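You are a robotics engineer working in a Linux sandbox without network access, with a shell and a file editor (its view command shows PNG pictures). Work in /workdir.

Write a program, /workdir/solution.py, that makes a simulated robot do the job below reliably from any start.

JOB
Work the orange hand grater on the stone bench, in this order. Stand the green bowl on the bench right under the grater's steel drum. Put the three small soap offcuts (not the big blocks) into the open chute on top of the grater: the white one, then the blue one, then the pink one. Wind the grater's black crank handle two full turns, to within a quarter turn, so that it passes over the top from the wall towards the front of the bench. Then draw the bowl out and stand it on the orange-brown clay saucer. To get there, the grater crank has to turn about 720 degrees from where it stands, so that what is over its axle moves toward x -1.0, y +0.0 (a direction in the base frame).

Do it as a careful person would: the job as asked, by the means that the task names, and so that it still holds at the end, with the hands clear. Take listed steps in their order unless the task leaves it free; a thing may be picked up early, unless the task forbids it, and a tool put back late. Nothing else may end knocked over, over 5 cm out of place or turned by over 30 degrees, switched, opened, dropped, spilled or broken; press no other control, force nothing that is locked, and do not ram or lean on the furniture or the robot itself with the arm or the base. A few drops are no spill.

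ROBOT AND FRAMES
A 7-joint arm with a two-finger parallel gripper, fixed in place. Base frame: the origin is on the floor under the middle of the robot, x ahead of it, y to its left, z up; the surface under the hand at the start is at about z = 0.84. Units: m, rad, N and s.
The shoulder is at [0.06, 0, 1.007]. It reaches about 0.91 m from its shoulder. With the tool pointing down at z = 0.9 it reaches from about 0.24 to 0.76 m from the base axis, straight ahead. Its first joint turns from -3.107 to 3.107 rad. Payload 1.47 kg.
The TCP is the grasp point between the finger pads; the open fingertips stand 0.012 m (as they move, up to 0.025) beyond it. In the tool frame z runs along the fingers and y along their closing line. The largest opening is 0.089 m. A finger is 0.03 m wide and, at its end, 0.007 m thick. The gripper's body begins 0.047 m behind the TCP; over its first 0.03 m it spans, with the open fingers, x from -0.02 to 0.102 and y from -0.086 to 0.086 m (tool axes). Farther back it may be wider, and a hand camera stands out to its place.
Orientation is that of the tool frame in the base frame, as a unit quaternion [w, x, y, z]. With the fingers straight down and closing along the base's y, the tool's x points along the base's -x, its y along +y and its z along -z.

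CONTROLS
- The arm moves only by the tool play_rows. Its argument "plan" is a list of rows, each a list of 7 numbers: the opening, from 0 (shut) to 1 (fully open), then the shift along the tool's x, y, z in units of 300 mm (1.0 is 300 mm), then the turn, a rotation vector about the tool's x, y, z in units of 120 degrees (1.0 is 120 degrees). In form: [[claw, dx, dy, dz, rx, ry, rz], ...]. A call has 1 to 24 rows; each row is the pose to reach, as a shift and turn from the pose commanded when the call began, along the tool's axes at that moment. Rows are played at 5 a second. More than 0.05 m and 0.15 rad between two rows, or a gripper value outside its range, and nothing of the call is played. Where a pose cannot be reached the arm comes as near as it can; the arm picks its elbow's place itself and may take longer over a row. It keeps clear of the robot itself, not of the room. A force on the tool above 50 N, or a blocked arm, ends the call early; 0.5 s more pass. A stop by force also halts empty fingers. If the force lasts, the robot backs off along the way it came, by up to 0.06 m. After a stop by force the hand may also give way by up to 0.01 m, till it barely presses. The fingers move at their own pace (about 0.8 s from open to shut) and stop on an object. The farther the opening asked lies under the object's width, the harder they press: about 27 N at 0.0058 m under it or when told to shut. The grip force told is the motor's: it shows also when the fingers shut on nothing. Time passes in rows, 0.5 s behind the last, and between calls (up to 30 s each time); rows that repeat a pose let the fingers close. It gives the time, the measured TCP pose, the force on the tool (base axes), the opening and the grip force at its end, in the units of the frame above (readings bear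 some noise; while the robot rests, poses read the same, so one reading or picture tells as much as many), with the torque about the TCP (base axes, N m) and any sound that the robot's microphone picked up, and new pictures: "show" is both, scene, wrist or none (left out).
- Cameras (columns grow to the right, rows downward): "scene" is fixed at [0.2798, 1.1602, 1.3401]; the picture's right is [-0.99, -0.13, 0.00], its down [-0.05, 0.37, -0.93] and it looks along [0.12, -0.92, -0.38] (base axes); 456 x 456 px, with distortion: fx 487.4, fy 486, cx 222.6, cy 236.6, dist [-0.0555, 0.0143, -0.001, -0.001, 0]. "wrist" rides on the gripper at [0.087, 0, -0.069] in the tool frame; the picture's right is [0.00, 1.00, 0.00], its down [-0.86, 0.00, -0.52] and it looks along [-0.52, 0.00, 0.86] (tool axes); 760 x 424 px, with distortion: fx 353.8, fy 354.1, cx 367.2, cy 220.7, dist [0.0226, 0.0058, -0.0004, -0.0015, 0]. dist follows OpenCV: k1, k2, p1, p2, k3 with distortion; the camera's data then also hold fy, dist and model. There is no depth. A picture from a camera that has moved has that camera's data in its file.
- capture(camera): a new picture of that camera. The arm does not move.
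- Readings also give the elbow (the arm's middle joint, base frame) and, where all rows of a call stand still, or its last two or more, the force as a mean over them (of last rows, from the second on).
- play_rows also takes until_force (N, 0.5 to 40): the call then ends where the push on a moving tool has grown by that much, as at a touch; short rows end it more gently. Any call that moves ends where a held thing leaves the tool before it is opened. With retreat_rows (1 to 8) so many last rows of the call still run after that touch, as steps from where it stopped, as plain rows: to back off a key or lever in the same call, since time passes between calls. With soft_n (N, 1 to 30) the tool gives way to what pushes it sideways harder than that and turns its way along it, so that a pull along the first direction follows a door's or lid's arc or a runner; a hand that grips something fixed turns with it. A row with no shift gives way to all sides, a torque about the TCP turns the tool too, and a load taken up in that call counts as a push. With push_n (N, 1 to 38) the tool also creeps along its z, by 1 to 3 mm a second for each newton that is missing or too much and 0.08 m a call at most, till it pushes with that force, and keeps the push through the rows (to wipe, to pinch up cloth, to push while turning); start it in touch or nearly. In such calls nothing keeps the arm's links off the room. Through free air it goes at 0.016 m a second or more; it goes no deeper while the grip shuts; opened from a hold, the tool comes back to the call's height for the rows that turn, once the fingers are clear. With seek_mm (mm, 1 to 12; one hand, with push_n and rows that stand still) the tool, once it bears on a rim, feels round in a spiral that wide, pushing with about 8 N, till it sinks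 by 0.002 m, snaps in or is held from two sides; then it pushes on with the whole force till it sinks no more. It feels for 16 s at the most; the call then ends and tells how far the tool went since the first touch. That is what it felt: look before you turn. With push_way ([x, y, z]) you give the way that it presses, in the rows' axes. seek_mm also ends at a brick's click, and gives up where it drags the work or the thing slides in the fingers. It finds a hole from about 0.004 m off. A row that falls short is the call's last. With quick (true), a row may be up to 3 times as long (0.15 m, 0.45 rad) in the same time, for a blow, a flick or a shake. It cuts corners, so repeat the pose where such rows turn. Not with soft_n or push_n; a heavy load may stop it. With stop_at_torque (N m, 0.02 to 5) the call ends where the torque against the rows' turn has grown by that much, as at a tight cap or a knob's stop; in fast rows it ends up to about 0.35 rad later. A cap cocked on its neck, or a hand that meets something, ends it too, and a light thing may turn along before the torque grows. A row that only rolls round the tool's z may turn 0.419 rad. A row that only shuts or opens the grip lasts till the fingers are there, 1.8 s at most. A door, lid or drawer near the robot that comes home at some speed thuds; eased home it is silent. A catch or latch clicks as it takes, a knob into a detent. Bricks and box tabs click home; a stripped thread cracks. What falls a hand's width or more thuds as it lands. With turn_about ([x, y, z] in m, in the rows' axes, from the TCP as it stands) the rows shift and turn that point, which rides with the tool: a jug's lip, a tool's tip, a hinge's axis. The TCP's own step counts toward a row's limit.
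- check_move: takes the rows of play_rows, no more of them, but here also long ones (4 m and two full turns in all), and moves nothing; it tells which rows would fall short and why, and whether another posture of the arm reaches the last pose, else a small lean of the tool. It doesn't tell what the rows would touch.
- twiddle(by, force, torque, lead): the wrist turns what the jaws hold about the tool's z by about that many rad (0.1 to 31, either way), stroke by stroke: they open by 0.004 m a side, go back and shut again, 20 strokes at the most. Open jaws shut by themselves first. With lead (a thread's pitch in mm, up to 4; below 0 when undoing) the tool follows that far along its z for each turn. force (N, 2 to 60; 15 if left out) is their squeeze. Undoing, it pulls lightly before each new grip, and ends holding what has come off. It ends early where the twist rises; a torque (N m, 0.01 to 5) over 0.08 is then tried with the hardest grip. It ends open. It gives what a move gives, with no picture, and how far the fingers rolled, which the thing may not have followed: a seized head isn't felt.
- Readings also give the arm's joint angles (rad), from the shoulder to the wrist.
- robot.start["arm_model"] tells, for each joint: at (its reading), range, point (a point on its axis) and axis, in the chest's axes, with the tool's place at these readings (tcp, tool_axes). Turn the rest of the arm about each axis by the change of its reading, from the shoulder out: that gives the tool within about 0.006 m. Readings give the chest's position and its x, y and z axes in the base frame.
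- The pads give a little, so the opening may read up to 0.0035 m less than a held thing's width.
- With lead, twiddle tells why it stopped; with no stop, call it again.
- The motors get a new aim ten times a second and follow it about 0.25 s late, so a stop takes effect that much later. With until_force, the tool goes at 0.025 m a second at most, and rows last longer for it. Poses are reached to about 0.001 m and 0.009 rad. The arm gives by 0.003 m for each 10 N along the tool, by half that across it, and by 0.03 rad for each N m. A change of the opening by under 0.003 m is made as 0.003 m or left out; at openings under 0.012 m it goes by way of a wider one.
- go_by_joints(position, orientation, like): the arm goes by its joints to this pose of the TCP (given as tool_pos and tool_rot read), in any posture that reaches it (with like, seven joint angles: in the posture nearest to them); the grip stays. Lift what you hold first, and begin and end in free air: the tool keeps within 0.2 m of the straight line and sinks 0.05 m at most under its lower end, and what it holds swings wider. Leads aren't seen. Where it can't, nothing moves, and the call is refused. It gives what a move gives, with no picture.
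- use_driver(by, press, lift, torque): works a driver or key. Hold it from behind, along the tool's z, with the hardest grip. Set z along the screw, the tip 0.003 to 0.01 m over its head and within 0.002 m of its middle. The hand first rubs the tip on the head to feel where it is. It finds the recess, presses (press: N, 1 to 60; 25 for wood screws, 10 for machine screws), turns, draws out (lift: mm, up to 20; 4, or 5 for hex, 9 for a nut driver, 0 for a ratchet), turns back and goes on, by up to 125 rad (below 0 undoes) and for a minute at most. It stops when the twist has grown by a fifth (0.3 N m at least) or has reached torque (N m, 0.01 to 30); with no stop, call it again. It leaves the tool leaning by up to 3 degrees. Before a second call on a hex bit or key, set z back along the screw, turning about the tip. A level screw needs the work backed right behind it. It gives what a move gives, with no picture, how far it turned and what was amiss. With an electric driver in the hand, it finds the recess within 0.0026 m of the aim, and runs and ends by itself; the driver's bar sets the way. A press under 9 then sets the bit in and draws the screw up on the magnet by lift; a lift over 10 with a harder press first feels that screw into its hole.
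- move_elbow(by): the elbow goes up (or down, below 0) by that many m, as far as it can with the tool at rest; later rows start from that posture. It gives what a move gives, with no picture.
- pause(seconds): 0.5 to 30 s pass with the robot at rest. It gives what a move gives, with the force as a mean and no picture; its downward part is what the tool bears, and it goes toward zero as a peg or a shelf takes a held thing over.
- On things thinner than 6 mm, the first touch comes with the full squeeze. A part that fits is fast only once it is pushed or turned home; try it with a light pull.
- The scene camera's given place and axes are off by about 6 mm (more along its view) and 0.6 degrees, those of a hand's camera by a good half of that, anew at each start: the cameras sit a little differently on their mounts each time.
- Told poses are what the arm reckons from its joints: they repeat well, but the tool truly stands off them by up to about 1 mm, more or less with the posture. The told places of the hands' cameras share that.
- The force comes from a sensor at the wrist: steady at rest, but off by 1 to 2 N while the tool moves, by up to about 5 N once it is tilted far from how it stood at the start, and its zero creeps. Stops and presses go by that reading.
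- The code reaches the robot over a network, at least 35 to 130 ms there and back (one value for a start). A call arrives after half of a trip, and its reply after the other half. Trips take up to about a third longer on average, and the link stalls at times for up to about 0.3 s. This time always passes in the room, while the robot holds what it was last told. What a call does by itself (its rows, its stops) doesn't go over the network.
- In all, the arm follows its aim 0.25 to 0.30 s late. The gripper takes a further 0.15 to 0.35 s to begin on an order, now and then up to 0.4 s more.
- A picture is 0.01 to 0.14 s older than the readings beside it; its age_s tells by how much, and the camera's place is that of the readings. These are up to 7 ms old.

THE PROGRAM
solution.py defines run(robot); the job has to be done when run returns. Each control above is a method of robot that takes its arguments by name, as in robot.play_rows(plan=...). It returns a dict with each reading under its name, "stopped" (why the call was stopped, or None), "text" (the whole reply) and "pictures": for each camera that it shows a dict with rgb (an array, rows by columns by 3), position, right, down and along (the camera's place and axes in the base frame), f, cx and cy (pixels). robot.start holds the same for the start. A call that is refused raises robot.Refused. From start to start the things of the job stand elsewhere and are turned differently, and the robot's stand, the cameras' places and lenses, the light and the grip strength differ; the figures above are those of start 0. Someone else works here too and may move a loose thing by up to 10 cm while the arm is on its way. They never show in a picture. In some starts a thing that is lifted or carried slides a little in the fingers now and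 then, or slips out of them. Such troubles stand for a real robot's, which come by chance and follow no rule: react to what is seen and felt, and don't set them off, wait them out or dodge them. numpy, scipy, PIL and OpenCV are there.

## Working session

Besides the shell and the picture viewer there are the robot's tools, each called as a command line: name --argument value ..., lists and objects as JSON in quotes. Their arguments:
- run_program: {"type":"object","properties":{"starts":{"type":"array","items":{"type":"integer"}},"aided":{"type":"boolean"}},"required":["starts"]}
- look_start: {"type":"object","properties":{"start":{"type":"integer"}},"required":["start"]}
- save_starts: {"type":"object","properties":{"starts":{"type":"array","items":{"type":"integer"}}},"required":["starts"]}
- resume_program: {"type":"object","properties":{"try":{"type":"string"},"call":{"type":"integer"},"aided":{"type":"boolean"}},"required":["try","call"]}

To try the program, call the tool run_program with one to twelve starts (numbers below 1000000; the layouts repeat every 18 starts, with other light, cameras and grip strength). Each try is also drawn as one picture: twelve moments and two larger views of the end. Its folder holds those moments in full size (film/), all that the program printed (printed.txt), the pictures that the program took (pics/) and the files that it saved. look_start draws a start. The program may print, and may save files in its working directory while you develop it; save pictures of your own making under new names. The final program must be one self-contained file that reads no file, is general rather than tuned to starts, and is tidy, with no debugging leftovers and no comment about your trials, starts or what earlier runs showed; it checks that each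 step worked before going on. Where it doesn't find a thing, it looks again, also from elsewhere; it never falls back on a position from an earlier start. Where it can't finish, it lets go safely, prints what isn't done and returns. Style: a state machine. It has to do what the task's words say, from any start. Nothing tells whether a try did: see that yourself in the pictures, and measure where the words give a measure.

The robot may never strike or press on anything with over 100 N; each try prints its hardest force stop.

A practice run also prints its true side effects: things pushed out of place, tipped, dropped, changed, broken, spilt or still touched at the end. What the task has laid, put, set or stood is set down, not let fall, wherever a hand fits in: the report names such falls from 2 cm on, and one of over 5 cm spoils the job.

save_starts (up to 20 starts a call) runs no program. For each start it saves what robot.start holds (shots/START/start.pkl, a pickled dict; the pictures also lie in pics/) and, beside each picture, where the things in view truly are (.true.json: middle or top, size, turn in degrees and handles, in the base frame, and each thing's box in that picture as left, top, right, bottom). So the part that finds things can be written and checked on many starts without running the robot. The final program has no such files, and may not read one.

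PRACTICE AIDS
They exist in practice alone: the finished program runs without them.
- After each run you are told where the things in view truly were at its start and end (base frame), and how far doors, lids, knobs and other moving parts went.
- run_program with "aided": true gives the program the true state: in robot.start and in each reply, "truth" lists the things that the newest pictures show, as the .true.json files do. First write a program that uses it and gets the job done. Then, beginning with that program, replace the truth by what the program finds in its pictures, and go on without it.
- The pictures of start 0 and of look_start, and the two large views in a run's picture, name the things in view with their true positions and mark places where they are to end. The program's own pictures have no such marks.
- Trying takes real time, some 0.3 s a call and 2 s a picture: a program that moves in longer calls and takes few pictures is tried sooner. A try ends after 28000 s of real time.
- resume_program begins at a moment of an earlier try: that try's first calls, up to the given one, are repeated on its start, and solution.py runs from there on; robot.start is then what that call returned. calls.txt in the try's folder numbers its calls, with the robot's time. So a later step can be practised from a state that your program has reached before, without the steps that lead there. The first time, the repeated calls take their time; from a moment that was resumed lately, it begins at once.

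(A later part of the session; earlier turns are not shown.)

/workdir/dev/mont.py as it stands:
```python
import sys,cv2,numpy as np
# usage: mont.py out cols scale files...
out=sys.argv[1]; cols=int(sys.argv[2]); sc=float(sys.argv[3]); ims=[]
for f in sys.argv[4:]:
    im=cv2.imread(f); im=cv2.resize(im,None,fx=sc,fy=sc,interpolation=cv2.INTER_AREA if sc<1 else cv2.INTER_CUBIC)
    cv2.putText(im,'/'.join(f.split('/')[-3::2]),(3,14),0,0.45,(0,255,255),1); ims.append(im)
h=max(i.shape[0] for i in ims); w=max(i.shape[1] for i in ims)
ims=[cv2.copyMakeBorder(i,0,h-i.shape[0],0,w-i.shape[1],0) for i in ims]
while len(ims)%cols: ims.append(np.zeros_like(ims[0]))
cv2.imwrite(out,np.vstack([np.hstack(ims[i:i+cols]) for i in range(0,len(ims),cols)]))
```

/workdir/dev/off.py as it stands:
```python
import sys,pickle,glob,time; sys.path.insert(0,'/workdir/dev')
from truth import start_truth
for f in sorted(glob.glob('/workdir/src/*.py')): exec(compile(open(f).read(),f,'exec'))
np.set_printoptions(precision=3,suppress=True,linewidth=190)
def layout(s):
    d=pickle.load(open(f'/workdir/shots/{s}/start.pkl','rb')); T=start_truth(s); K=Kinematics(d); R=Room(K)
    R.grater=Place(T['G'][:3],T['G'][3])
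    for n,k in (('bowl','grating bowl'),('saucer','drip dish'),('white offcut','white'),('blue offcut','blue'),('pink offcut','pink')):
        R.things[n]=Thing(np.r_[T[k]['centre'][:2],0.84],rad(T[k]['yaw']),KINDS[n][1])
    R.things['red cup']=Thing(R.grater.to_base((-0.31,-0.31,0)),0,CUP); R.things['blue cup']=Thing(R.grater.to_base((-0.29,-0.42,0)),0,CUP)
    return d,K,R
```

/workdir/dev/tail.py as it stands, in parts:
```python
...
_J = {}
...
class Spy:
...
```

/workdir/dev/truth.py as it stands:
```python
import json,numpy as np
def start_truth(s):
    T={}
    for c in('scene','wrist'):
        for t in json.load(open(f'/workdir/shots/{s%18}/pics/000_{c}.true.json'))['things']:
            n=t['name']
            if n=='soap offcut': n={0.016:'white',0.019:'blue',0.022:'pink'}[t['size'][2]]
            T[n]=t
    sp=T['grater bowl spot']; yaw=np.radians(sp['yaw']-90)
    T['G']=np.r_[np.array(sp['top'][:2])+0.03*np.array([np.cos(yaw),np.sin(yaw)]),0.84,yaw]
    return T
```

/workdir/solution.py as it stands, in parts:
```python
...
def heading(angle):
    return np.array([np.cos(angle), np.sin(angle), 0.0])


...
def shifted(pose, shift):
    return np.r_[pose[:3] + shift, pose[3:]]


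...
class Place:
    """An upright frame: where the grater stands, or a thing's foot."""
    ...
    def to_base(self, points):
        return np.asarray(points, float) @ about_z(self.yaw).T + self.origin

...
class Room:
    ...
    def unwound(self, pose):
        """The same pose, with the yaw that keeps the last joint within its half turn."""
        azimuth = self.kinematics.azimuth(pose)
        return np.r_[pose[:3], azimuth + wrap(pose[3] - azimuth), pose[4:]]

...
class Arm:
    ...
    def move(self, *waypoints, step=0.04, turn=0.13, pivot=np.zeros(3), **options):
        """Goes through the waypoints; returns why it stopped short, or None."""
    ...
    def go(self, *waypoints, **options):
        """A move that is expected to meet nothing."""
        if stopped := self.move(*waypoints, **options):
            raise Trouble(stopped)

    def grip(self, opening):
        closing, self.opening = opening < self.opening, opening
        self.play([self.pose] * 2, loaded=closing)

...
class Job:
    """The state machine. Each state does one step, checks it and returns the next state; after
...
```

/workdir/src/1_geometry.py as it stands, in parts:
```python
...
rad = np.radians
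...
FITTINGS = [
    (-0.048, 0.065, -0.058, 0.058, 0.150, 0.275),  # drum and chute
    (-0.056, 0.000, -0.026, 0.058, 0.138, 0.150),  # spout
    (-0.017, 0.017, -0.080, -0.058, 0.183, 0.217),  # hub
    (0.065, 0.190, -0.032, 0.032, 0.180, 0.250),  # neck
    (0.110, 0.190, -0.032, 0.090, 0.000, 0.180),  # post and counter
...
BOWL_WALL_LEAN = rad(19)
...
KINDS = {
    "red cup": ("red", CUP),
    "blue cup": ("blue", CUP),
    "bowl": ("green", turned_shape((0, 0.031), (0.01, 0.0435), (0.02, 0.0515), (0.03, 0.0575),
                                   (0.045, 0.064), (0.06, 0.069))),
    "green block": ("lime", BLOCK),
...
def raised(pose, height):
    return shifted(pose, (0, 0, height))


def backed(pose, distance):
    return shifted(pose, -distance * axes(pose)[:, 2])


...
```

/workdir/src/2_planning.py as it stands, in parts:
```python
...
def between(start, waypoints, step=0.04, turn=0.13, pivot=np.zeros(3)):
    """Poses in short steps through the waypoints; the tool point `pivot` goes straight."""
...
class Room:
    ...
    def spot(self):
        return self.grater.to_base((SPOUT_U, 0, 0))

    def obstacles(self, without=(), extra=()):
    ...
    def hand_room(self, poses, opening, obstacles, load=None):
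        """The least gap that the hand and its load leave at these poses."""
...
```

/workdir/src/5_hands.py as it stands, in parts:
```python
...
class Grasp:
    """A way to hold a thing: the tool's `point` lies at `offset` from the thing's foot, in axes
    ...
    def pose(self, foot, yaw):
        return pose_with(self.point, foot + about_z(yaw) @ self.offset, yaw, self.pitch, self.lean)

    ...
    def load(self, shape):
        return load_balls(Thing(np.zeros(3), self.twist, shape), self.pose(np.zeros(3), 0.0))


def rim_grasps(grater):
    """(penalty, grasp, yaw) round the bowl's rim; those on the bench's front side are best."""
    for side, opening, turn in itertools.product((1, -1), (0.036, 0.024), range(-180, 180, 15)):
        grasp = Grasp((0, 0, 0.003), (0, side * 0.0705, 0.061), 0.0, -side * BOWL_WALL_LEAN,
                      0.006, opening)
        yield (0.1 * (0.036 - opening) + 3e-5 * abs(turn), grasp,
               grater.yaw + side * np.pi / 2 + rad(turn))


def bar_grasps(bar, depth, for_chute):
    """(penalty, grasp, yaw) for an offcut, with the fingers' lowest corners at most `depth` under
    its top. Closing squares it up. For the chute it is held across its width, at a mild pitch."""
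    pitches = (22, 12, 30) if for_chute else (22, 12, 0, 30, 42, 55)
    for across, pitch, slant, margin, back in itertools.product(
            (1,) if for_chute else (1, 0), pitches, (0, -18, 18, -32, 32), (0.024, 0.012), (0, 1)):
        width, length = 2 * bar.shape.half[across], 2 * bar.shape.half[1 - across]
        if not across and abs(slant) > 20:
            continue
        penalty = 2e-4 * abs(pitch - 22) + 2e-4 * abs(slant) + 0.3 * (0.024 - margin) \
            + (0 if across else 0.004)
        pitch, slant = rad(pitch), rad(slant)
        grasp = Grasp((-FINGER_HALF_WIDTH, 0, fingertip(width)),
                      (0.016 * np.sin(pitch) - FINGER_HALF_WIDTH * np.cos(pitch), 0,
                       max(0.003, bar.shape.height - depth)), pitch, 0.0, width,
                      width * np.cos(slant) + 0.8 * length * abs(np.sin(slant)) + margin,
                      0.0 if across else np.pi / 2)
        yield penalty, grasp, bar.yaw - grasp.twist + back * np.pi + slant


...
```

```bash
        hands.set_down(Visit(visit.grasp, shifted(visit.pose, shift),
                             [shifted(pose, shift) for pose in visit.door]))
        return self.check_saucer

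    def find_saucer_under(self, foot):
        """Finds the saucer anew while the bowl, with its foot there, may hide most of it."""
        view = self.eyes.hand_view()
        bowl = Thing(foot, 0.0, KINDS["bowl"][1])
        bowl = replace(view.fit(bowl, "green", self.room.obstacles(["bowl", "saucer"])))
        view.hide(bowl.to_base(bowl.shape.points))
        saucer = view.fit(self.room.things.pop("saucer"), "clay", self.room.obstacles(["bowl"]))
        if saucer.score < 0.45:
            saucer = view.search(saucer.shape, "clay", self.room.grater, WORK_AREA,
                                 self.room.obstacles(["bowl"]))
        if saucer.score < 0.45:
            raise Trouble("the saucer isn't where it was seen")
        self.room.things["saucer"] = saucer
        return saucer

    def check_saucer(self):
        bowl = self.hands.sight("bowl") or self.hands.locate("bowl")
        if self.find_saucer_under(bowl.origin).distance_to(bowl.origin) > 0.012:
            return self.serve
        self.tick("the bowl onto the saucer")
        return self.withdraw

    def withdraw(self):
        self.arm.go(raised(self.arm.pose, 0.08))
        return None

    def give_up(self):
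        """Leaves nothing in the hand."""
        self.hands.get_clear()
        return None


def run(robot):
    Job(robot).run()
E
cat > dev/tail.py <<'E'


# ---- dev logging (not part of the final program)
import time as _time
_log = open('log.txt', 'w')
def L(*a):
    print(*a, file=_log, flush=True)
np.set_printoptions(precision=3, suppress=True, linewidth=200)
_J = {}
def _loc(p):
    g = _J['job'].room.grater
    if g is None: return np.round(p, 3)
    return np.r_[g.to_local(p[:3]), np.degrees([p[3] - g.yaw, p[4], p[5]]).round()] if len(p) == 6 else g.to_local(p)
def _truth(r):
    out = {}
    for t in r.get('truth', []) or []:
        n = t['name']
        if n == 'soap offcut': n = {0.016: 'white', 0.019: 'blue', 0.022: 'pink'}.get(round(min(t['size']), 3), 'x') + ' offcut'
        n = {'grating bowl': 'bowl', 'drip dish': 'saucer'}.get(n, n)
        out[n] = t
    return out
class Spy:
    def __init__(self, robot):
        self.r = robot; self.Refused = robot.Refused; self.start = robot.start; self.n = 0; self.truth = _truth(robot.start); self.fresh = {}
    def __getattr__(self, name):
        f = getattr(self.r, name)
        def call(**k):
            r = f(**k); self.n += 1
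            if name == 'capture':
                self.fresh = _truth(r); self.truth.update(self.fresh)
                L(f'#{self.n} capture', k['camera'], ' '.join(f"{n.split()[0]}{_loc(np.array(t['centre']))}t{t.get('tilt')}" for n, t in self.fresh.items() if n in KINDS), 'crank', self.fresh.get('grater crank', {}).get('now'))
            elif name != 'play_rows': L(f'#{self.n}', name, k, np.array(r.get('joint angles')), r['stopped'])
            return r
        return call
_play = Arm.play
def play(self, poses, loaded=False, **o):
    st = _play(self, poses, loaded, **o); r = self.reading
    L(f"#{self.robot.n} t{r['t']:.0f} n{len(poses)} {_loc(self.measured(poses[-1][3]))} w{r['opening']:.4f} F{np.array(r['ft_force']).round(1)} q{np.array(r['joint angles']).round(2)}", o.get('until_force', ''), (st or '')[:70], r['text'][r['text'].find('sound'):][:80].split('\n')[0] if 'sound' in r['text'] else '')
    return st
Arm.play = play
_find = Eyes.find
def find(self, view, name, *a, **k):
    t = _find(self, view, name, *a, **k); tr = self.robot.fresh.get(name)
    if t and (name in OFFCUTS or name in ('bowl', 'saucer')):
        L('   see', name, _loc(t.origin), f'yaw {np.degrees(wrap(2*(t.yaw-self.room.grater.yaw))/2):.0f} s{t.score:.2f} h{t.shape.height}', '' if not tr else f"err {1000*t.distance_to(np.array(tr['centre'])):.1f}")
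    return t
Eyes.find = find
def _wrap(cls, name):
    f = getattr(cls, name)
    def g(self, *a, **k):
        L('==', name, *[x for x in a if isinstance(x, (str, float, int))]); t = _time.time()
        try: r = f(self, *a, **k)
        except Exception as e:
            L('!!', name, repr(e)); raise
        if isinstance(r, Visit): L('   visit', _loc(r.pose), 'open', round(r.grasp.opening, 3), 'door', _loc(r.door[-1])[:3], f'{_time.time()-t:.1f}s')
        if isinstance(r, Thing): L('   ->', _loc(r.origin), round(r.score, 2))
        if name in ('read_crank',): L('   crank', np.degrees(self.room.crank_angle).round(1))
        if name in ('inspect_grater', 'find_grater') and 'grater bowl spot' in self.robot.truth:
            sp = self.robot.truth['grater bowl spot']; L('   grater err', 1000 * (self.room.grater.to_local(sp['top']) - (SPOUT_U, 0, 0)), np.degrees(wrap(self.room.grater.yaw - rad(sp['yaw'] - 90))).round(2), self.room.grater.score)
        return r
    g.__name__ = name; setattr(cls, name, g)
for _n in list(vars(Job)):
    if _n not in ('run', 'tick', 'crank_pose', 'chute_grasps', 'plan_stroke') and not _n.startswith('_') and callable(vars(Job)[_n]): _wrap(Job, _n)
for _n in ('survey', 'choose', 'pick', 'set_down', 'put_aside', 'get_clear', 'travel'): _wrap(Hands, _n)
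def run(robot):
    job = _J['job'] = Job(Spy(robot)); job.run()
E
cat > dev/build.sh <<'E'
#!/bin/bash
cd /workdir
if [ "$1" = final ]; then cat src/*.py > solution.py; else cat src/*.py dev/tail.py > solution.py; fi
python -c "import ast;ast.parse(open('solution.py').read())"
E
chmod +x dev/build.sh; dev/build.sh; python dev/t_things.py | tail -n +10
```

```text
1.3620080947875977
red cup 33 score [0.43 0.69 0.85] err [2.  3.8 5.7] yaw [0. 0. 0.]
   false []
   miss [(24, 'st', 0.6, 0.001)]
blue cup 31 score [0.29 0.58 0.79] err [2.6 5.2 6.4] yaw [0. 0. 0.]
   false [(22, 'g3', 0.1, 0.033)]
   miss []
bowl 33 score [0.65 0.84 0.99] err [3.3 5.3 8. ] yaw [0. 0. 0.]
   false []
   miss []
green block [(18, 'st', 1.0, -0.31, 0.49, 2.59), (23, 's0.0', 1.0, -0.31, 0.48, -1.08), (19, 's0.0', 0.99, -0.31, 0.35, 1.76), (20, 's0.0', 0.98, -0.31, 0.37, 1.79), (26, 's0.0', 0.98, -0.27, 0.41, 0.41), (20, 's0.27', 0.98, -0.31, 0.37, 0.29), (21, 's0.27', 0.97, -0.31, 0.57, 2.13), (26, 'g1', 0.96, -0.27, 0.41, -1.48)]
pink block [(25, 's0.27', 0.87, -0.31, 0.57, 1.17), (20, 's0.27', 0.8, -0.31, 0.45, -1.73), (18, 's0.27', 0.64, -0.31, 0.57, 3.41), (21, 's0.27', 0.44, -0.31, 0.65, 2.5), (19, 's0.0', 0.4, -0.31, 0.42, 5.28), (23, 's0.27', 0.38, -0.31, 0.56, -7.82), (18, 'st', 0.37, -0.31, 0.57, 5.43), (23, 'st', 0.32, -0.02, 0.62, 81.11)]
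saucer 34 score [0.7  0.84 1.  ] err [ 3.7  8.  10. ] yaw [0. 0. 0.]
   false [(23, 'st', 0.14, 0.029)]
   miss []
pink offcut 35 score [0.7 0.9 1. ] err [2.3 5.  7.6] yaw [ 0.7  2.7 12.5]
   false [(21, 'g3', 0.51, 0.402), (26, 'g3', 0.44, 0.453), (23, 'g1', 0.44, 0.754), (18, 'g1', 0.31, 0.842), (19, 'g1', 0.28, 0.831)]
   miss []
blue offcut 37 score [0.48 0.79 1.  ] err [1.9 3.5 6. ] yaw [0.4 1.1 1.4]
   false [(24, 'g3', 0.38, 0.368), (23, 'g3', 0.37, 0.203), (18, 'g3', 0.37, 0.215), (20, 'g3', 0.36, 0.21), (21, 'g3', 0.35, 0.295)]
   miss [(19, 'st', 0.48, 0.003)]
white offcut 50 score [0.66 0.82 1.  ] err [2.2 4.9 7.1] yaw [ 1.2  5.2 10.7]
   false [(19, 's-0.25', 0.66, 0.677), (25, 'g0', 0.65, 0.014), (20, 's-0.25', 0.62, 0.642), (21, 's-0.25', 0.55, 0.423), (19, 'g3', 0.52, 0.708)]
   miss []
white block [(19, 'g3', 0.61, -0.36, -0.27, 49.28), (19, 'g1', 0.55, 0.21, -0.12, -87.07), (21, 'st', 0.53, 0.0, 0.45, 4.24), (21, 'g1', 0.5, -0.41, 0.16, -34.93), (18, 'st', 0.46, 0.17, 0.14, -87.42), (20, 's0.27', 0.45, -0.31, 0.55, -86.28), (26, 'g1', 0.44, 0.09, 0.19, -0.62), (19, 's-0.25', 0.43, -0.25, -0.37, -16.35)]
```

run_program --starts '[0]' --aided true

```text
start 0: the program ran to its end; ended at 186 s after 120 calls; force stops 0; side effects: none; picture: runs/006_start0/film.png
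truly, at the start (base frame, m): grating bowl middle [0.352, 0.266, 0.87], turned -150.0 degrees; grater bowl spot top [0.596, 0.17, 0.84], turned 90.0 degrees; soap offcut middle [0.518, 0.536, 0.848], turned 177.0 degrees; soap offcut middle [0.315, -0.026, 0.849], turned -140.0 degrees; soap offcut middle [0.578, -0.052, 0.851], turned -5.0 degrees; grater crank middle [0.63, 0.162, 1.04], turned to -0.0 degrees (shut 0.0, open 360.0); drip dish middle [0.363, 0.538, 0.847], turned 167.0 degrees; doser gate lever middle [0.609, -0.115, 1.092], turned to -0.0 degrees (shut 0.0, open 60.0); doser lever middle [0.693, -0.232, 1.203], turned to -0.0 degrees (shut 0.0, open 46.0); powder pot middle [0.316, -0.14, 0.88], turned 90.0 degrees
truly, at the end (base frame, m): grating bowl middle [0.319, 0.31, 0.87], turned -143.0 degrees; grater bowl spot top [0.596, 0.17, 0.84], turned 90.0 degrees; soap offcut middle [0.518, 0.536, 0.848], turned 177.0 degrees; soap offcut middle [0.315, -0.026, 0.849], turned -140.0 degrees; soap offcut middle [0.578, -0.052, 0.851], turned -5.0 degrees; grater crank middle [0.63, 0.162, 1.04], turned to -0.0 degrees (shut 0.0, open 360.0); drip dish middle [0.363, 0.538, 0.847], turned 167.0 degrees; right soap bench drawer middle [0.419, 0.29, 0.725], slid to 0.0 (shut 0.0, open 0.321); plain soap block middle [0.316, 0.67, 0.858], turned -180.0 degrees
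truly, parts that move: grater crank turns from 0 (shut) to 360 (open) degrees: -0 at the start, -0 to -0 on the way, -0 at the end; doser gate lever turns from 0 (shut) to 60 (open) degrees: -0 at the start, -0 to -0 on the way, -0 at the end; doser lever turns from 0 (shut) to 46 (open) degrees: -0 at the start, -0 to -0 on the way, -0 at the end; soap press lever turns from 0 (shut) to 82 (open) degrees: -0 at the start, -0 to -0 on the way, -0 at the end; melter valve turns from 0 (shut) to 90 (open) degrees: 0 at the start, 0 to 0 on the way, 0 at the end; right soap bench drawer slides from 0 (shut) to 321 (open) mm: 0 at the start, 0 to 0 on the way, 0 at the end
place_bowl: there is no room for the bowl under the drum
place_bowl: there is no room for the bowl under the drum
place_bowl: there is no room for the bowl under the drum
place_bowl: there is no room for the bowl under the drum
place_bowl: there is no room for the bowl under the drum
place_bowl: there is no room for the bowl under the drum
place_bowl: there is no room for the bowl under the drum
Not done: the bowl under the drum; the white offcut into the chute; the blue offcut into the chute; the pink offcut into the chute; two turns of the crank; the bowl onto the saucer
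```

```bash
cd /workdir && head -130 runs/006_start0/log.txt | cut -c1-200 | grep -v "see " | head -75
```

```text
== find_grater
#1 capture scene bowl[0.352 0.266 0.87 ]t0 white[0.518 0.536 0.848]t0 blue[ 0.315 -0.026  0.849]t0 pink[ 0.578 -0.052  0.851]t0 saucer[0.363 0.538 0.847]t0 crank -0.0
#2 capture wrist bowl[0.352 0.266 0.87 ]t0 white[0.518 0.536 0.848]t0 blue[ 0.315 -0.026  0.849]t0 pink[ 0.578 -0.052  0.851]t0 saucer[0.363 0.538 0.847]t0 crank -0.0
#3 t6 n20 [ 0.368  0.013  1.315 -1.284  0.689 -0.002] w0.0890 F[ 0.  -0.2  1.9] q[-0.11 -0.41  0.46  1.54 -0.55  1.93  1.38]   
#4 t10 n17 [ 0.422  0.113  1.324  0.303  1.281 -0.   ] w0.0890 F[ 0.3 -0.4  1.7] q[ 0.7  -1.01 -0.24  2.42 -0.69  0.49  0.5 ]   
#5 capture wrist bowl[0.352 0.266 0.87 ]t0 white[0.518 0.536 0.848]t0 blue[ 0.315 -0.026  0.849]t0 pink[ 0.578 -0.052  0.851]t0 saucer[0.363 0.538 0.847]t0 crank -0.0
   grater err [-1.814 -0.959 -0.094] 0.02 0.765625
== inspect_grater
#6 t12 n3 [-0.199 -0.002  0.47   0.    69.    -0.   ] w0.0890 F[ 0.3 -0.7  1.9] q[ 0.4  -0.82  0.15  2.29 -0.72  0.67  0.9 ]   
#7 capture wrist bowl[-0.276  0.095  0.03 ]t0 white[-0.11   0.365  0.008]t0 blue[-0.313 -0.197  0.009]t0 pink[-0.05  -0.223  0.011]t0 saucer[-0.265  0.367  0.007]t0 crank -0.0
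#8 t14 n9 [-0.064 -0.073  0.413 50.    53.     0.   ] w0.0890 F[ 0.2  0.1 -0.1] q[ 1.44 -0.8  -0.97  1.91 -0.28  0.85 -0.45]   
#9 capture wrist bowl[-0.276  0.095  0.03 ]t0 white[-0.11   0.365  0.008]t0 blue[-0.313 -0.197  0.009]t0 pink[-0.05  -0.223  0.011]t0 saucer[-0.265  0.367  0.007]t0 crank -0.0
#10 move_elbow {'by': 0.15} [ 0.611 -0.346 -0.532  1.887  0.583  0.942 -1.023] None
#11 t19 n9 [-0.056 -0.001  0.395  0.    39.     0.   ] w0.0890 F[ 0.5 -0.2  0.8] q[ 0.21 -0.22  0.18  1.78 -0.25  0.95  0.47]   
#12 capture wrist bowl[-0.276  0.095  0.03 ]t0 white[-0.11   0.365  0.008]t0 blue[-0.313 -0.197  0.009]t0 pink[-0.05  -0.223  0.011]t0 saucer[-0.265  0.367  0.007]t0 crank -0.0
#13 t21 n8 [ -0.081   0.069   0.408 -40.     56.     -0.   ] w0.0890 F[ 0.7 -0.4  2.7] q[ 0.29  0.12  0.62  1.44 -1.05  1.61  1.54]   
#14 capture wrist bowl[-0.276  0.095  0.03 ]t0 white[-0.11   0.365  0.008]t0 blue[-0.313 -0.197  0.009]t0 pink[-0.05  -0.223  0.011]t0 saucer[-0.265  0.367  0.007]t0 crank -0.0
== read_crank
   crank 0.0
   grater err [-1.986  0.361  0.384] -0.47 0.70703125
== survey
== survey
#15 t28 n10 [-0.233 -0.     0.438  0.    25.     0.   ] w0.0890 F[ 0.2  0.4 -0.2] q[ 0.37 -0.47  0.16  1.72 -0.14  1.52  0.51]   
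#16 capture wrist bowl[-0.277  0.094  0.03 ]t0 white[-0.113  0.366  0.008]t0 blue[-0.311 -0.198  0.009]t0 pink[-0.048 -0.222  0.011]t0 saucer[-0.268  0.366  0.007]t0 crank -0.0
#17 t31 n8 [-0.282  0.256  0.3   25.    43.    -0.   ] w0.0890 F[ 0.4 -0.5  0.5] q[ 0.42 -0.37  0.6   2.13 -0.33  0.72  0.82]   
#18 capture wrist bowl[-0.277  0.094  0.03 ]t0 white[-0.113  0.366  0.008]t0 blue[-0.311 -0.198  0.009]t0 pink[-0.048 -0.222  0.011]t0 saucer[-0.268  0.366  0.007]t0 crank -0.0
#19 t36 n13 [ -0.255  -0.255   0.347 -10.     40.      0.   ] w0.0890 F[ 0.2 -0.1  1. ] q[ 0.28 -1.09 -0.28  2.43 -0.45  1.11  0.3 ]   
#20 capture wrist bowl[-0.277  0.094  0.03 ]t0 white[-0.113  0.366  0.008]t0 blue[-0.311 -0.198  0.009]t0 pink[-0.048 -0.222  0.011]t0 saucer[-0.268  0.366  0.007]t0 crank -0.0
== make_room
== choose
   visit [-0.114  0.366  0.031 -3.    22.     0.   ] open 0.058 door [-0.114  0.366  0.051] 0.1s
== choose
   visit [  -0.306   -0.195    0.031 -140.      22.       0.   ] open 0.058 door [-0.306 -0.195  0.051] 0.1s
== choose
   visit [-0.05  -0.223  0.037 -5.    22.     0.   ] open 0.058 door [-0.05  -0.223  0.057] 0.1s
== place_bowl
== pick_bowl
== pick bowl
== choose
   visit [ -0.344   0.094   0.064  90.      0.    -19.   ] open 0.036 door [-0.344  0.094  0.084] 0.2s
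#21 t40 n2 [ -0.255  -0.255   0.347 -10.     40.     -0.   ] w0.0355 F[ 0.  -0.4  1. ] q[ 0.28 -1.09 -0.28  2.44 -0.45  1.11  0.3 ]   
== travel
#22 t44 n20 [ -0.363   0.064   0.168  81.      3.    -18.   ] w0.0355 F[0.3 0.4 1. ] q[ 1.   -0.74  0.02  2.61 -0.27  1.11 -0.3 ]   
#23 t46 n2 [ -0.374   0.093   0.149  90.      0.    -19.   ] w0.0355 F[0.3 0.2 0.8] q[ 1.04 -0.64  0.07  2.6  -0.29  1.04 -0.34]   
#24 capture wrist bowl[-0.277  0.094  0.03 ]t0 white[-0.113  0.366  0.008]t0 blue[-0.311 -0.198  0.009]t0 pink[-0.048 -0.222  0.011]t0 saucer[-0.268  0.366  0.007]t0 crank -0.0
#25 t48 n2 [ -0.363   0.095   0.106  90.     -0.    -19.   ] w0.0355 F[0.4 0.5 0.3] q[ 1.01 -0.56  0.06  2.68 -0.33  0.89 -0.31]   
#26 t51 n12 [ -0.347   0.095   0.064  90.      0.    -19.   ] w0.0355 F[0.1 0.1 1. ] q[ 0.96 -0.46  0.06  2.73 -0.4   0.72 -0.27] 6.0  
#27 t53 n2 [ -0.347   0.095   0.064  90.      0.    -19.   ] w0.0058 F[0.6 0.2 0.8] q[ 0.96 -0.46  0.05  2.73 -0.4   0.72 -0.27]   
#28 t54 n2 [ -0.348   0.094   0.084  90.      0.    -19.   ] w0.0058 F[ 0.1  0.3 -0.1] q[ 1.   -0.5   0.02  2.7  -0.39  0.8  -0.29]   
== choose
!! place_bowl Trouble('there is no room for the bowl under the drum')
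== get_clear
#29 t55 n2 [ -0.348   0.094   0.084  90.      0.    -19.   ] w0.0058 F[0.1 0.3 0.2] q[ 1.   -0.5   0.02  2.7  -0.39  0.8  -0.29]   
#30 t56 n4 [ -0.348   0.095   0.096  90.      0.    -19.   ] w0.0058 F[-0.2  0.1  0.1] q[ 1.   -0.52  0.02  2.68 -0.37  0.84 -0.3 ] 3.0  
== put_aside
== choose
   visit [ -0.381   0.14    0.064  90.      0.    -19.   ] open 0.036 door [-0.381  0.14   0.084] 0.1s
== travel
#31 t58 n3 [ -0.382   0.14    0.084  90.     -0.    -19.   ] w0.0058 F[ 0.1 -0.1  0.2] q[ 1.04 -0.4   0.13  2.61 -0.35  0.82 -0.17]   
== set_down
#32 t59 n2 [ -0.382   0.14    0.074  90.     -0.    -19.   ] w0.0058 F[-0.2  0.  -0.2] q[ 1.04 -0.38  0.14  2.62 -0.36  0.79 -0.15] 6.0  
#33 t61 n11 [ -0.381   0.14    0.062  90.     -0.    -19.   ] w0.0058 F[0.1 0.1 1.4] q[ 1.03 -0.35  0.14  2.64 -0.38  0.76 -0.13] 3.0 stopped in row 8: the force on the tool changed by as much as was 
#34 t62 n2 [ -0.381   0.14    0.062  90.     -0.    -19.   ] w0.0358 F[0.1 0.5 0.6] q[ 1.03 -0.35  0.14  2.64 -0.38  0.76 -0.13]   
#35 t64 n4 [ -0.391   0.14    0.091  90.      0.    -19.   ] w0.0358 F[0.6 0.2 0.6] q[ 1.05 -0.42  0.15  2.61 -0.33  0.86 -0.16]   
#36 t65 n2 [ -0.41    0.139   0.149  90.      0.    -19.   ] w0.0358 F[0.  0.5 0.3] q[ 1.09 -0.52  0.17  2.51 -0.26  1.06 -0.2 ]   
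== place_bowl
== pick_bowl
== pick bowl
== choose
   visit [ -0.381   0.14    0.064  90.      0.    -19.   ] open 0.036 door [-0.381  0.14   0.084] 0.1s
== travel
#37 t66 n1 [ -0.41    0.141   0.149  90.     -0.    -19.   ] w0.0358 F[0.3 0.6 0.4] q[ 1.09 -0.51  0.18  2.5  -0.26  1.06 -0.2 ]   
#38 capture wrist bowl[-0.31  0.14  0.03]t0 white[-0.113  0.366  0.008]t0 blue[-0.311 -0.198  0.009]t0 pink[-0.048 -0.222  0.011]t0 saucer[-0.268  0.366  0.007]t0 crank -0.0
#39 t68 n2 [ -0.395   0.141   0.106  90.      0.    -19.   ] w0.0358 F[-0.2  0.4  0.1] q[ 1.05 -0.45  0.16  2.58 -0.3   0.91 -0.19]   
#40 t71 n12 [ -0.381   0.141   0.064  90.      0.    -19.   ] w0.0358 F[0.  0.4 0.7] q[ 1.   -0.36  0.16  2.64 -0.37  0.75 -0.14] 6.0  
```

```bash
cd /workdir && python - <<'E'
exec(open('/workdir/dev/off.py').read())
st,K,R=layout(0); obs=R.obstacles(without=R.things)
sh=KINDS['bowl'][1]
for side in (1,-1):
  for turn in (-30,-15,0,15,30):
    out=[]
    for op in (0.036,0.024,0.018):
        g=Grasp((0,0,0.003),(0,side*0.0705,0.061),0.0,-side*BOWL_WALL_LEAN,0.006,op)
        p=g.pose(R.spot(),R.grater.yaw+side*np.pi/2+rad(turn))
        out.append(R.hand_room(between(backed(p,0.09),[p],0.01),op,obs))
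    print(side,turn,np.array(out)*1000,[round(1000*R.hand_room([raised(p,l)],0.006,obs,g.load(sh)),1) for l in (0,0.01,0.02,0.04)])
E
```

```text
1 -30 [-7.759 -4.994 -3.416] [np.float64(0.7), np.float64(-2.3), np.float64(-2.8), np.float64(5.2)]
1 -15 [-5.625 -1.302  0.426] [np.float64(6.7), np.float64(1.5), np.float64(1.2), np.float64(8.4)]
1 0 [-4.84   0.143  2.024] [np.float64(7.7), np.float64(2.8), np.float64(2.5), np.float64(9.3)]
1 15 [-5.625 -1.302  0.426] [np.float64(6.7), np.float64(1.5), np.float64(1.2), np.float64(8.4)]
1 30 [-7.759 -4.994 -3.416] [np.float64(3.2), np.float64(-2.3), np.float64(-2.8), np.float64(5.2)]
-1 -30 [-7.759 -4.994 -3.416] [np.float64(0.7), np.float64(-2.3), np.float64(-2.8), np.float64(5.2)]
-1 -15 [-5.625 -1.302  0.426] [np.float64(6.7), np.float64(1.5), np.float64(1.2), np.float64(8.4)]
-1 0 [-4.84   0.143  2.024] [np.float64(7.7), np.float64(2.8), np.float64(2.5), np.float64(9.3)]
-1 15 [-5.625 -1.302  0.426] [np.float64(6.7), np.float64(1.5), np.float64(1.2), np.float64(8.4)]
-1 30 [-7.759 -4.994 -3.416] [np.float64(3.2), np.float64(-2.3), np.float64(-2.8), np.float64(5.2)]
```

```bash
cd /workdir && python - <<'E'
p='/workdir/src/1_geometry.py'; s=open(p).read()
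s=s.replace('''    (-0.048, 0.065, -0.058, 0.058, 0.150, 0.275),  # drum and chute
    (-0.056, 0.000, -0.026, 0.058, 0.138, 0.150),  # spout
''','''    (-0.048, 0.065, -0.058, 0.058, 0.172, 0.275),  # drum and chute
    (-0.039, 0.065, -0.058, 0.058, 0.150, 0.172),  # the drum's underside
    (-0.050, 0.065, 0.044, 0.058, 0.138, 0.172),  # side plate
    (-0.056, 0.000, -0.026, 0.026, 0.138, 0.155),  # spout
''')
open(p,'w').write(s)
exec(open('/workdir/dev/off.py').read())
st,K,R=layout(0); obs=R.obstacles(without=R.things)
sh=KINDS['bowl'][1]
for side,pitch in ((1,0),(1,20),(1,28),(1,36),(1,-28),(-1,-20),(-1,-28),(-1,28)):
  for turn in (-15,0,15):
    out=[]
    for op in (0.036,0.028,0.02):
        g=Grasp((0,0,0.003),(0,side*0.0705,0.061),rad(pitch),-side*BOWL_WALL_LEAN,0.006,op)
        p=g.pose(R.spot(),R.grater.yaw+side*np.pi/2+rad(turn))
        out.append(R.hand_room(between(backed(p,0.09),[p],0.01),op,obs))
    print(side,pitch,turn,(np.array(out)*1000).round(1),np.array([1000*R.hand_room([raised(p,l)],0.006,obs,g.load(sh)) for l in (0,0.01,0.02,0.04)]).round(1))
E
ls runs/002_start1/pics runs/003_start0/pics | head -60
```

```text
1 0 -15 [-5.6 -2.4 -0.2] [6.7 1.5 1.2 4.9]
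1 0 0 [-4.8 -1.5  1.4] [7.7 2.8 2.5 5.9]
1 0 15 [-5.6 -2.4 -0.2] [6.7 1.5 1.2 4.9]
1 20 -15 [-0.6  2.1  4.6] [11.2  5.7  4.7  6.3]
1 20 0 [-4.5 -2.3  0.6] [9.1 2.8 1.5 3.5]
1 20 15 [-7.  -6.4 -4. ] [ 6.1 -2.1 -4.2 -1.1]
1 28 -15 [1.7 4.  6.7] [13.7  7.5  5.5  6.1]
1 28 0 [-3.3 -1.3  1.4] [10.8  3.4  0.6  1.5]
1 28 15 [0.  1.7 2.5] [ 6.7  0.6 -3.1 -1.9]
1 36 -15 [4.  6.4 9.1] [16.7  9.7  6.   5.9]
1 36 0 [4.  4.9 6.6] [12.3  5.3  0.2  0.1]
1 36 15 [1.3 4.3 7.4] [9.  6.1 1.4 1.3]
1 -28 -15 [-7.  -4.7 -2.2] [ 6.7  0.6 -3.1 -1.9]
1 -28 0 [-3.3 -1.3  1.4] [10.8  3.4  0.6  1.5]
1 -28 15 [1.7 4.  6.7] [13.7  7.5  5.5  6.1]
-1 -20 -15 [-0.6  2.1  4.6] [11.2  5.7  4.7  6.3]
-1 -20 0 [-4.5 -2.3  0.6] [9.1 2.8 1.5 3.5]
-1 -20 15 [-7.  -6.4 -4. ] [ 6.1 -2.1 -4.2 -1.1]
-1 -28 -15 [1.7 4.  6.7] [13.7  7.5  5.5  6.1]
-1 -28 0 [-3.3 -1.3  1.4] [10.8  3.4  0.6  1.5]
-1 -28 15 [0.  1.7 2.5] [ 6.7  0.6 -3.1 -1.9]
-1 28 -15 [-7.  -4.7 -2.2] [ 6.7  0.6 -3.1 -1.9]
-1 28 0 [-3.3 -1.3  1.4] [10.8  3.4  0.6  1.5]
-1 28 15 [1.7 4.  6.7] [13.7  7.5  5.5  6.1]
runs/002_start1/pics:
000_scene.json
000_scene.png
000_wrist.json
000_wrist.png
003_wrist.json
003_wrist.png
005_wrist.json
005_wrist.png
007_wrist.json
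007_wrist.png
011_wrist.json
011_wrist.png
015_wrist.json
015_wrist.png
019_wrist.json
019_wrist.png
021_wrist.json
021_wrist.png
023_wrist.json
023_wrist.png
026_wrist.json
026_wrist.png
028_wrist.json
028_wrist.png

runs/003_start0/pics:
000_scene.json
000_scene.png
000_wrist.json
000_wrist.png
001_wrist.json
001_wrist.png
002_wrist.json
002_wrist.png
004_wrist.json
004_wrist.png
005_wrist.json
005_wrist.png
007_scene.json
007_scene.png
007_wrist.json
007_wrist.png
008_scene.json
008_scene.png
008_wrist.json
008_wrist.png
010_scene.json
010_scene.png
010_wrist.json
010_wrist.png
011_scene.json
011_scene.png
011_wrist.json
011_wrist.png
012_wrist.json
012_wrist.png
014_scene.json
014_scene.png
014_wrist.json
```

```bash
cd /workdir && cat > dev/ex4.py <<'E'

def run(robot):
    job=_J['job']=Job(Spy(robot)); H=job.hands; arm=job.arm; room=job.room
    sp=[t for t in robot.start['truth'] if t['name']=='grater bowl spot'][0]; yaw=rad(sp['yaw']-90)
    G=room.grater=Place(np.r_[sp['top'][:2],0.84]+0.03*heading(yaw),yaw)
    obs=room.obstacles()
    for op,lift,pitch,turn in ((0.024,0,0,0),(0.036,0,0,0),(0.006,0.01,0,0),(0.006,0.025,0,0),(0.024,0.015,0,0),(0.024,0,28,-15)):
        g=Grasp((0,0,0.003),(0,0.0705,0.061),rad(pitch),-BOWL_WALL_LEAN,0.006,op)
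        p=room.unwound(raised(g.pose(room.spot(),yaw+np.pi/2+rad(turn)),lift))
        q=shifted(p,-0.015*heading(yaw))
        if arm.pose[2]>1.2: arm.go(raised(np.r_[G.to_base((-0.2,0,0.25)),p[3:]],0)); arm.go(shifted(p,-0.06*heading(yaw)))
        arm.go(q); arm.grip(op)
        st=arm.move(shifted(p,0.03*heading(yaw)),step=0.002,until_force=2)
        print(op,lift,pitch,'contact at',round(1000*(arm.pose[:3]-p[:3])@heading(yaw),1),'model',round(1000*room.hand_room([p],op,obs),1),bool(st),arm.reading['ft_force'])
        arm.go(shifted(p,-0.04*heading(yaw)))
E
cat src/*.py dev/tail.py dev/ex4.py > solution.py
```

```text
(no output)
```

run_program --starts '[0]' --aided true

```text
start 0: the program ran to its end; ended at 59 s after 27 calls; force stops 0; side effects: none; picture: runs/007_start0/film.png
truly, at the start (base frame, m): grating bowl middle [0.352, 0.266, 0.87], turned -150.0 degrees; grater bowl spot top [0.596, 0.17, 0.84], turned 90.0 degrees; soap offcut middle [0.518, 0.536, 0.848], turned 177.0 degrees; soap offcut middle [0.315, -0.026, 0.849], turned -140.0 degrees; soap offcut middle [0.578, -0.052, 0.851], turned -5.0 degrees; grater crank middle [0.63, 0.162, 1.04], turned to -0.0 degrees (shut 0.0, open 360.0); drip dish middle [0.363, 0.538, 0.847], turned 167.0 degrees; doser gate lever middle [0.609, -0.115, 1.092], turned to -0.0 degrees (shut 0.0, open 60.0); doser lever middle [0.693, -0.232, 1.203], turned to -0.0 degrees (shut 0.0, open 46.0); powder pot middle [0.316, -0.14, 0.88], turned 90.0 degrees
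truly, at the end (base frame, m): grating bowl middle [0.352, 0.266, 0.87], turned -150.0 degrees; grater bowl spot top [0.596, 0.17, 0.84], turned 90.0 degrees; soap offcut middle [0.518, 0.536, 0.848], turned 177.0 degrees; soap offcut middle [0.315, -0.026, 0.849], turned -140.0 degrees; soap offcut middle [0.578, -0.052, 0.851], turned -5.0 degrees; grater crank middle [0.63, 0.162, 1.04], turned to -0.0 degrees (shut 0.0, open 360.0); drip dish middle [0.363, 0.538, 0.847], turned 167.0 degrees; right soap bench drawer middle [0.419, 0.29, 0.725], slid to 0.0 (shut 0.0, open 0.321); powder pot middle [0.316, -0.14, 0.88], turned 90.0 degrees; doser gate lever middle [0.609, -0.115, 1.092], turned to -0.0 degrees (shut 0.0, open 60.0)
truly, parts that move: grater crank turns from 0 (shut) to 360 (open) degrees: -0 at the start, -0 to -0 on the way, -0 at the end; doser gate lever turns from 0 (shut) to 60 (open) degrees: -0 at the start, -0 to -0 on the way, -0 at the end; doser lever turns from 0 (shut) to 46 (open) degrees: -0 at the start, -0 to -0 on the way, -0 at the end; right soap bench drawer slides from 0 (shut) to 321 (open) mm: 0 at the start, 0 to 0 on the way, 0 at the end; soap press lever turns from 0 (shut) to 82 (open) degrees: -0 at the start, -0 to -0 on the way, -0 at the end
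0.024 0 0 contact at 24.6 model 0.1 True [-1.2, 0.2, 0.5]
0.036 0 0 contact at 18.4 model -4.8 True [0.1, -0.2, 0.2]
0.006 0.01 0 contact at 20.7 model 2.8 True [0.1, -0.3, 0.3]
0.006 0.025 0 contact at 11.2 model 2.5 True [-0.6, 0.0, 0.3]
0.024 0.015 0 contact at 10.8 model -3.0 True [-1.5, 0.6, -0.7]
0.024 0 28 contact at 28.1 model 6.8 True [0.0, 0.2, 0.3]
```

```bash
cd /workdir && python - <<'E'
exec(open('/workdir/dev/off.py').read())
st,K,R=layout(0); G=R.grater
X=((0.024,0,0,0,24.6),(0.036,0,0,0,18.4),(0.006,0.01,0,0,20.7),(0.006,0.025,0,0,11.2),(0.024,0.015,0,0,10.8),(0.024,0,28,-15,28.1))
hb=hand_balls
for spout in ((-0.056,0.138),(-0.056,0.146),(-0.05,0.138),(-0.05,0.146),(-0.048,0.15)):
  for dr in (0,0.003):
    FITTINGS[3]=(spout[0],0,-0.026,0.026,spout[1],0.155)
    def hand_balls(o):
        b=hb(o); b[:6,3]-=dr; return b
    obs=R.obstacles(without=R.things); out=[];g0=[]
    for op,lift,pitch,turn,real in X:
        g=Grasp((0,0,0.003),(0,0.0705,0.061),rad(pitch),-BOWL_WALL_LEAN,0.006,op)
        p=raised(g.pose(R.spot(),G.yaw+np.pi/2+rad(turn)),lift)
        out.append(next(d for d in np.arange(-10,50) if R.hand_room([shifted(p,d/1000*heading(G.yaw))],op,obs)<0)); g0.append(1000*R.hand_room([p],op,obs))
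    print(spout,dr,np.array(out),np.round(g0,1))
print([x[4] for x in X])
print(hb(0.024)[:3])
E
python dev/mont.py /tmp/a.png 2 2 runs/007_start0/film/0[37]*.png 2>&1 | tail -1; ls runs/007_start0/film
```

```text
(-0.056, 0.138) 0 [ 1 -5  3  3 -2 17] [ 0.1 -4.8  2.8  2.5 -3.   6.8]
(-0.056, 0.138) 0.003 [ 6 -2  7  6  1 17] [ 3.1 -1.8  5.8  5.5  0.   9.8]
(-0.056, 0.146) 0 [20 20 12  3 -2 24] [ 6.7  1.8  6.4  2.5 -2.9 13.5]
(-0.056, 0.146) 0.003 [20 20 13  6  1 24] [ 9.7  4.8  9.4  5.5  0.1 16.5]
(-0.05, 0.138) 0 [ 7  1  9  9  4 23] [ 5.   0.5  8.7  8.5  3.  11.1]
(-0.05, 0.138) 0.003 [12  4 13 12  7 23] [ 8.   3.5 11.7 11.5  6.  14.1]
(-0.05, 0.146) 0 [26 26 18  9  4 30] [10.1  5.  11.4  8.5  3.  16.8]
(-0.05, 0.146) 0.003 [26 26 19 12  7 30] [13.1  8.  14.4 11.5  6.  19.8]
(-0.048, 0.15) 0 [28 28 23 11  7 32] [14.4  9.4 15.2 10.5  5.7 21.2]
(-0.048, 0.15) 0.003 [28 28 23 14 10 32] [17.4 12.4 18.2 13.5  8.7 24.2]
[24.6, 18.4, 20.7, 11.2, 10.8, 28.1]
[[ 0.    -0.057 -0.051  0.011]
 [ 0.    -0.041 -0.038  0.011]
 [ 0.    -0.024 -0.025  0.011]]
00_0s.png
01_9s.png
02_9s.png
03_19s.png
04_27s.png
05_35s.png
06_35s.png
07_42s.png
08_49s.png
09_58s.png
10_58s.png
11_59s.png
```

```bash
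cd /workdir && python - <<'E'
p='/workdir/src/1_geometry.py'; s=open(p).read()
s=s.replace("(-0.056, 0.000, -0.026, 0.026, 0.138, 0.155)","(-0.050, 0.000, -0.026, 0.026, 0.143, 0.155)")
open(p,'w').write(s)
p='/workdir/src/5_hands.py'; s=open(p).read()
a=s.index('    for side, opening, turn in itertools.product((1, -1), (0.036'); b=s.index('def bar_grasps')
s=s[:a]+'''    for side, turn in itertools.product((1, -1), range(-180, 180, 15)):
        grasp = Grasp((0, 0, 0.003), (0, side * 0.0705, 0.061), 0.0, -side * BOWL_WALL_LEAN,
                      0.006, 0.027)
        yield 3e-5 * abs(turn), grasp, grater.yaw + side * np.pi / 2 + rad(turn)


'''+s[b:]
open(p,'w').write(s)
E
dev/build.sh
```

```text
(no output)
```

run_program --starts '[0]' --aided true

```text
start 0: the program ran to its end; ended at 285 s after 147 calls; force stops 0; side effects: none; picture: runs/008_start0/film.png
truly, at the start (base frame, m): grating bowl middle [0.352, 0.266, 0.87], turned -150.0 degrees; grater bowl spot top [0.596, 0.17, 0.84], turned 90.0 degrees; soap offcut middle [0.518, 0.536, 0.848], turned 177.0 degrees; soap offcut middle [0.315, -0.026, 0.849], turned -140.0 degrees; soap offcut middle [0.578, -0.052, 0.851], turned -5.0 degrees; grater crank middle [0.63, 0.162, 1.04], turned to -0.0 degrees (shut 0.0, open 360.0); drip dish middle [0.363, 0.538, 0.847], turned 167.0 degrees; doser gate lever middle [0.609, -0.115, 1.092], turned to -0.0 degrees (shut 0.0, open 60.0); doser lever middle [0.693, -0.232, 1.203], turned to -0.0 degrees (shut 0.0, open 46.0); powder pot middle [0.316, -0.14, 0.88], turned 90.0 degrees
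truly, at the end (base frame, m): grating bowl middle [0.598, 0.171, 0.87], turned -148.0 degrees; grater bowl spot top [0.596, 0.17, 0.84], turned 90.0 degrees; soap offcut middle [0.636, 0.206, 1.095], turned -180.0 degrees; soap offcut middle [0.636, 0.134, 1.096], turned 0.0 degrees; soap offcut middle [0.628, 0.17, 1.099], turned -1.0 degrees; grater crank middle [0.63, 0.162, 1.04], turned to -0.1 degrees (shut 0.0, open 360.0); drip dish middle [0.363, 0.538, 0.847], turned 167.0 degrees; doser gate lever middle [0.609, -0.115, 1.092], turned to -0.0 degrees (shut 0.0, open 60.0); powder pot middle [0.316, -0.14, 0.88], turned 90.0 degrees; doser lever middle [0.693, -0.232, 1.203], turned to -0.0 degrees (shut 0.0, open 46.0); powder cup middle [0.336, -0.25, 0.88], turned 90.0 degrees
truly, parts that move: grater crank turns from 0 (shut) to 360 (open) degrees: -0 at the start, -0.1 to -0 on the way, -0.1 at the end; doser gate lever turns from 0 (shut) to 60 (open) degrees: -0 at the start, -0 to -0 on the way, -0 at the end; doser lever turns from 0 (shut) to 46 (open) degrees: -0 at the start, -0 to -0 on the way, -0 at the end; soap press lever turns from 0 (shut) to 82 (open) degrees: -0 at the start, -0 to -0 on the way, -0 at the end; melter valve turns from 0 (shut) to 90 (open) degrees: 0 at the start, 0 to 0 on the way, 0 at the end; right soap bench drawer slides from 0 (shut) to 321 (open) mm: 0 at the start, 0 to 0 on the way, 0 at the end
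wind: there is no clear way
wind: there is no clear way
wind: there is no clear way
wind: there is no clear way
wind: there is no clear way
wind: there is no clear way
wind: there is no clear way
Not done: two turns of the crank; the bowl onto the saucer
```

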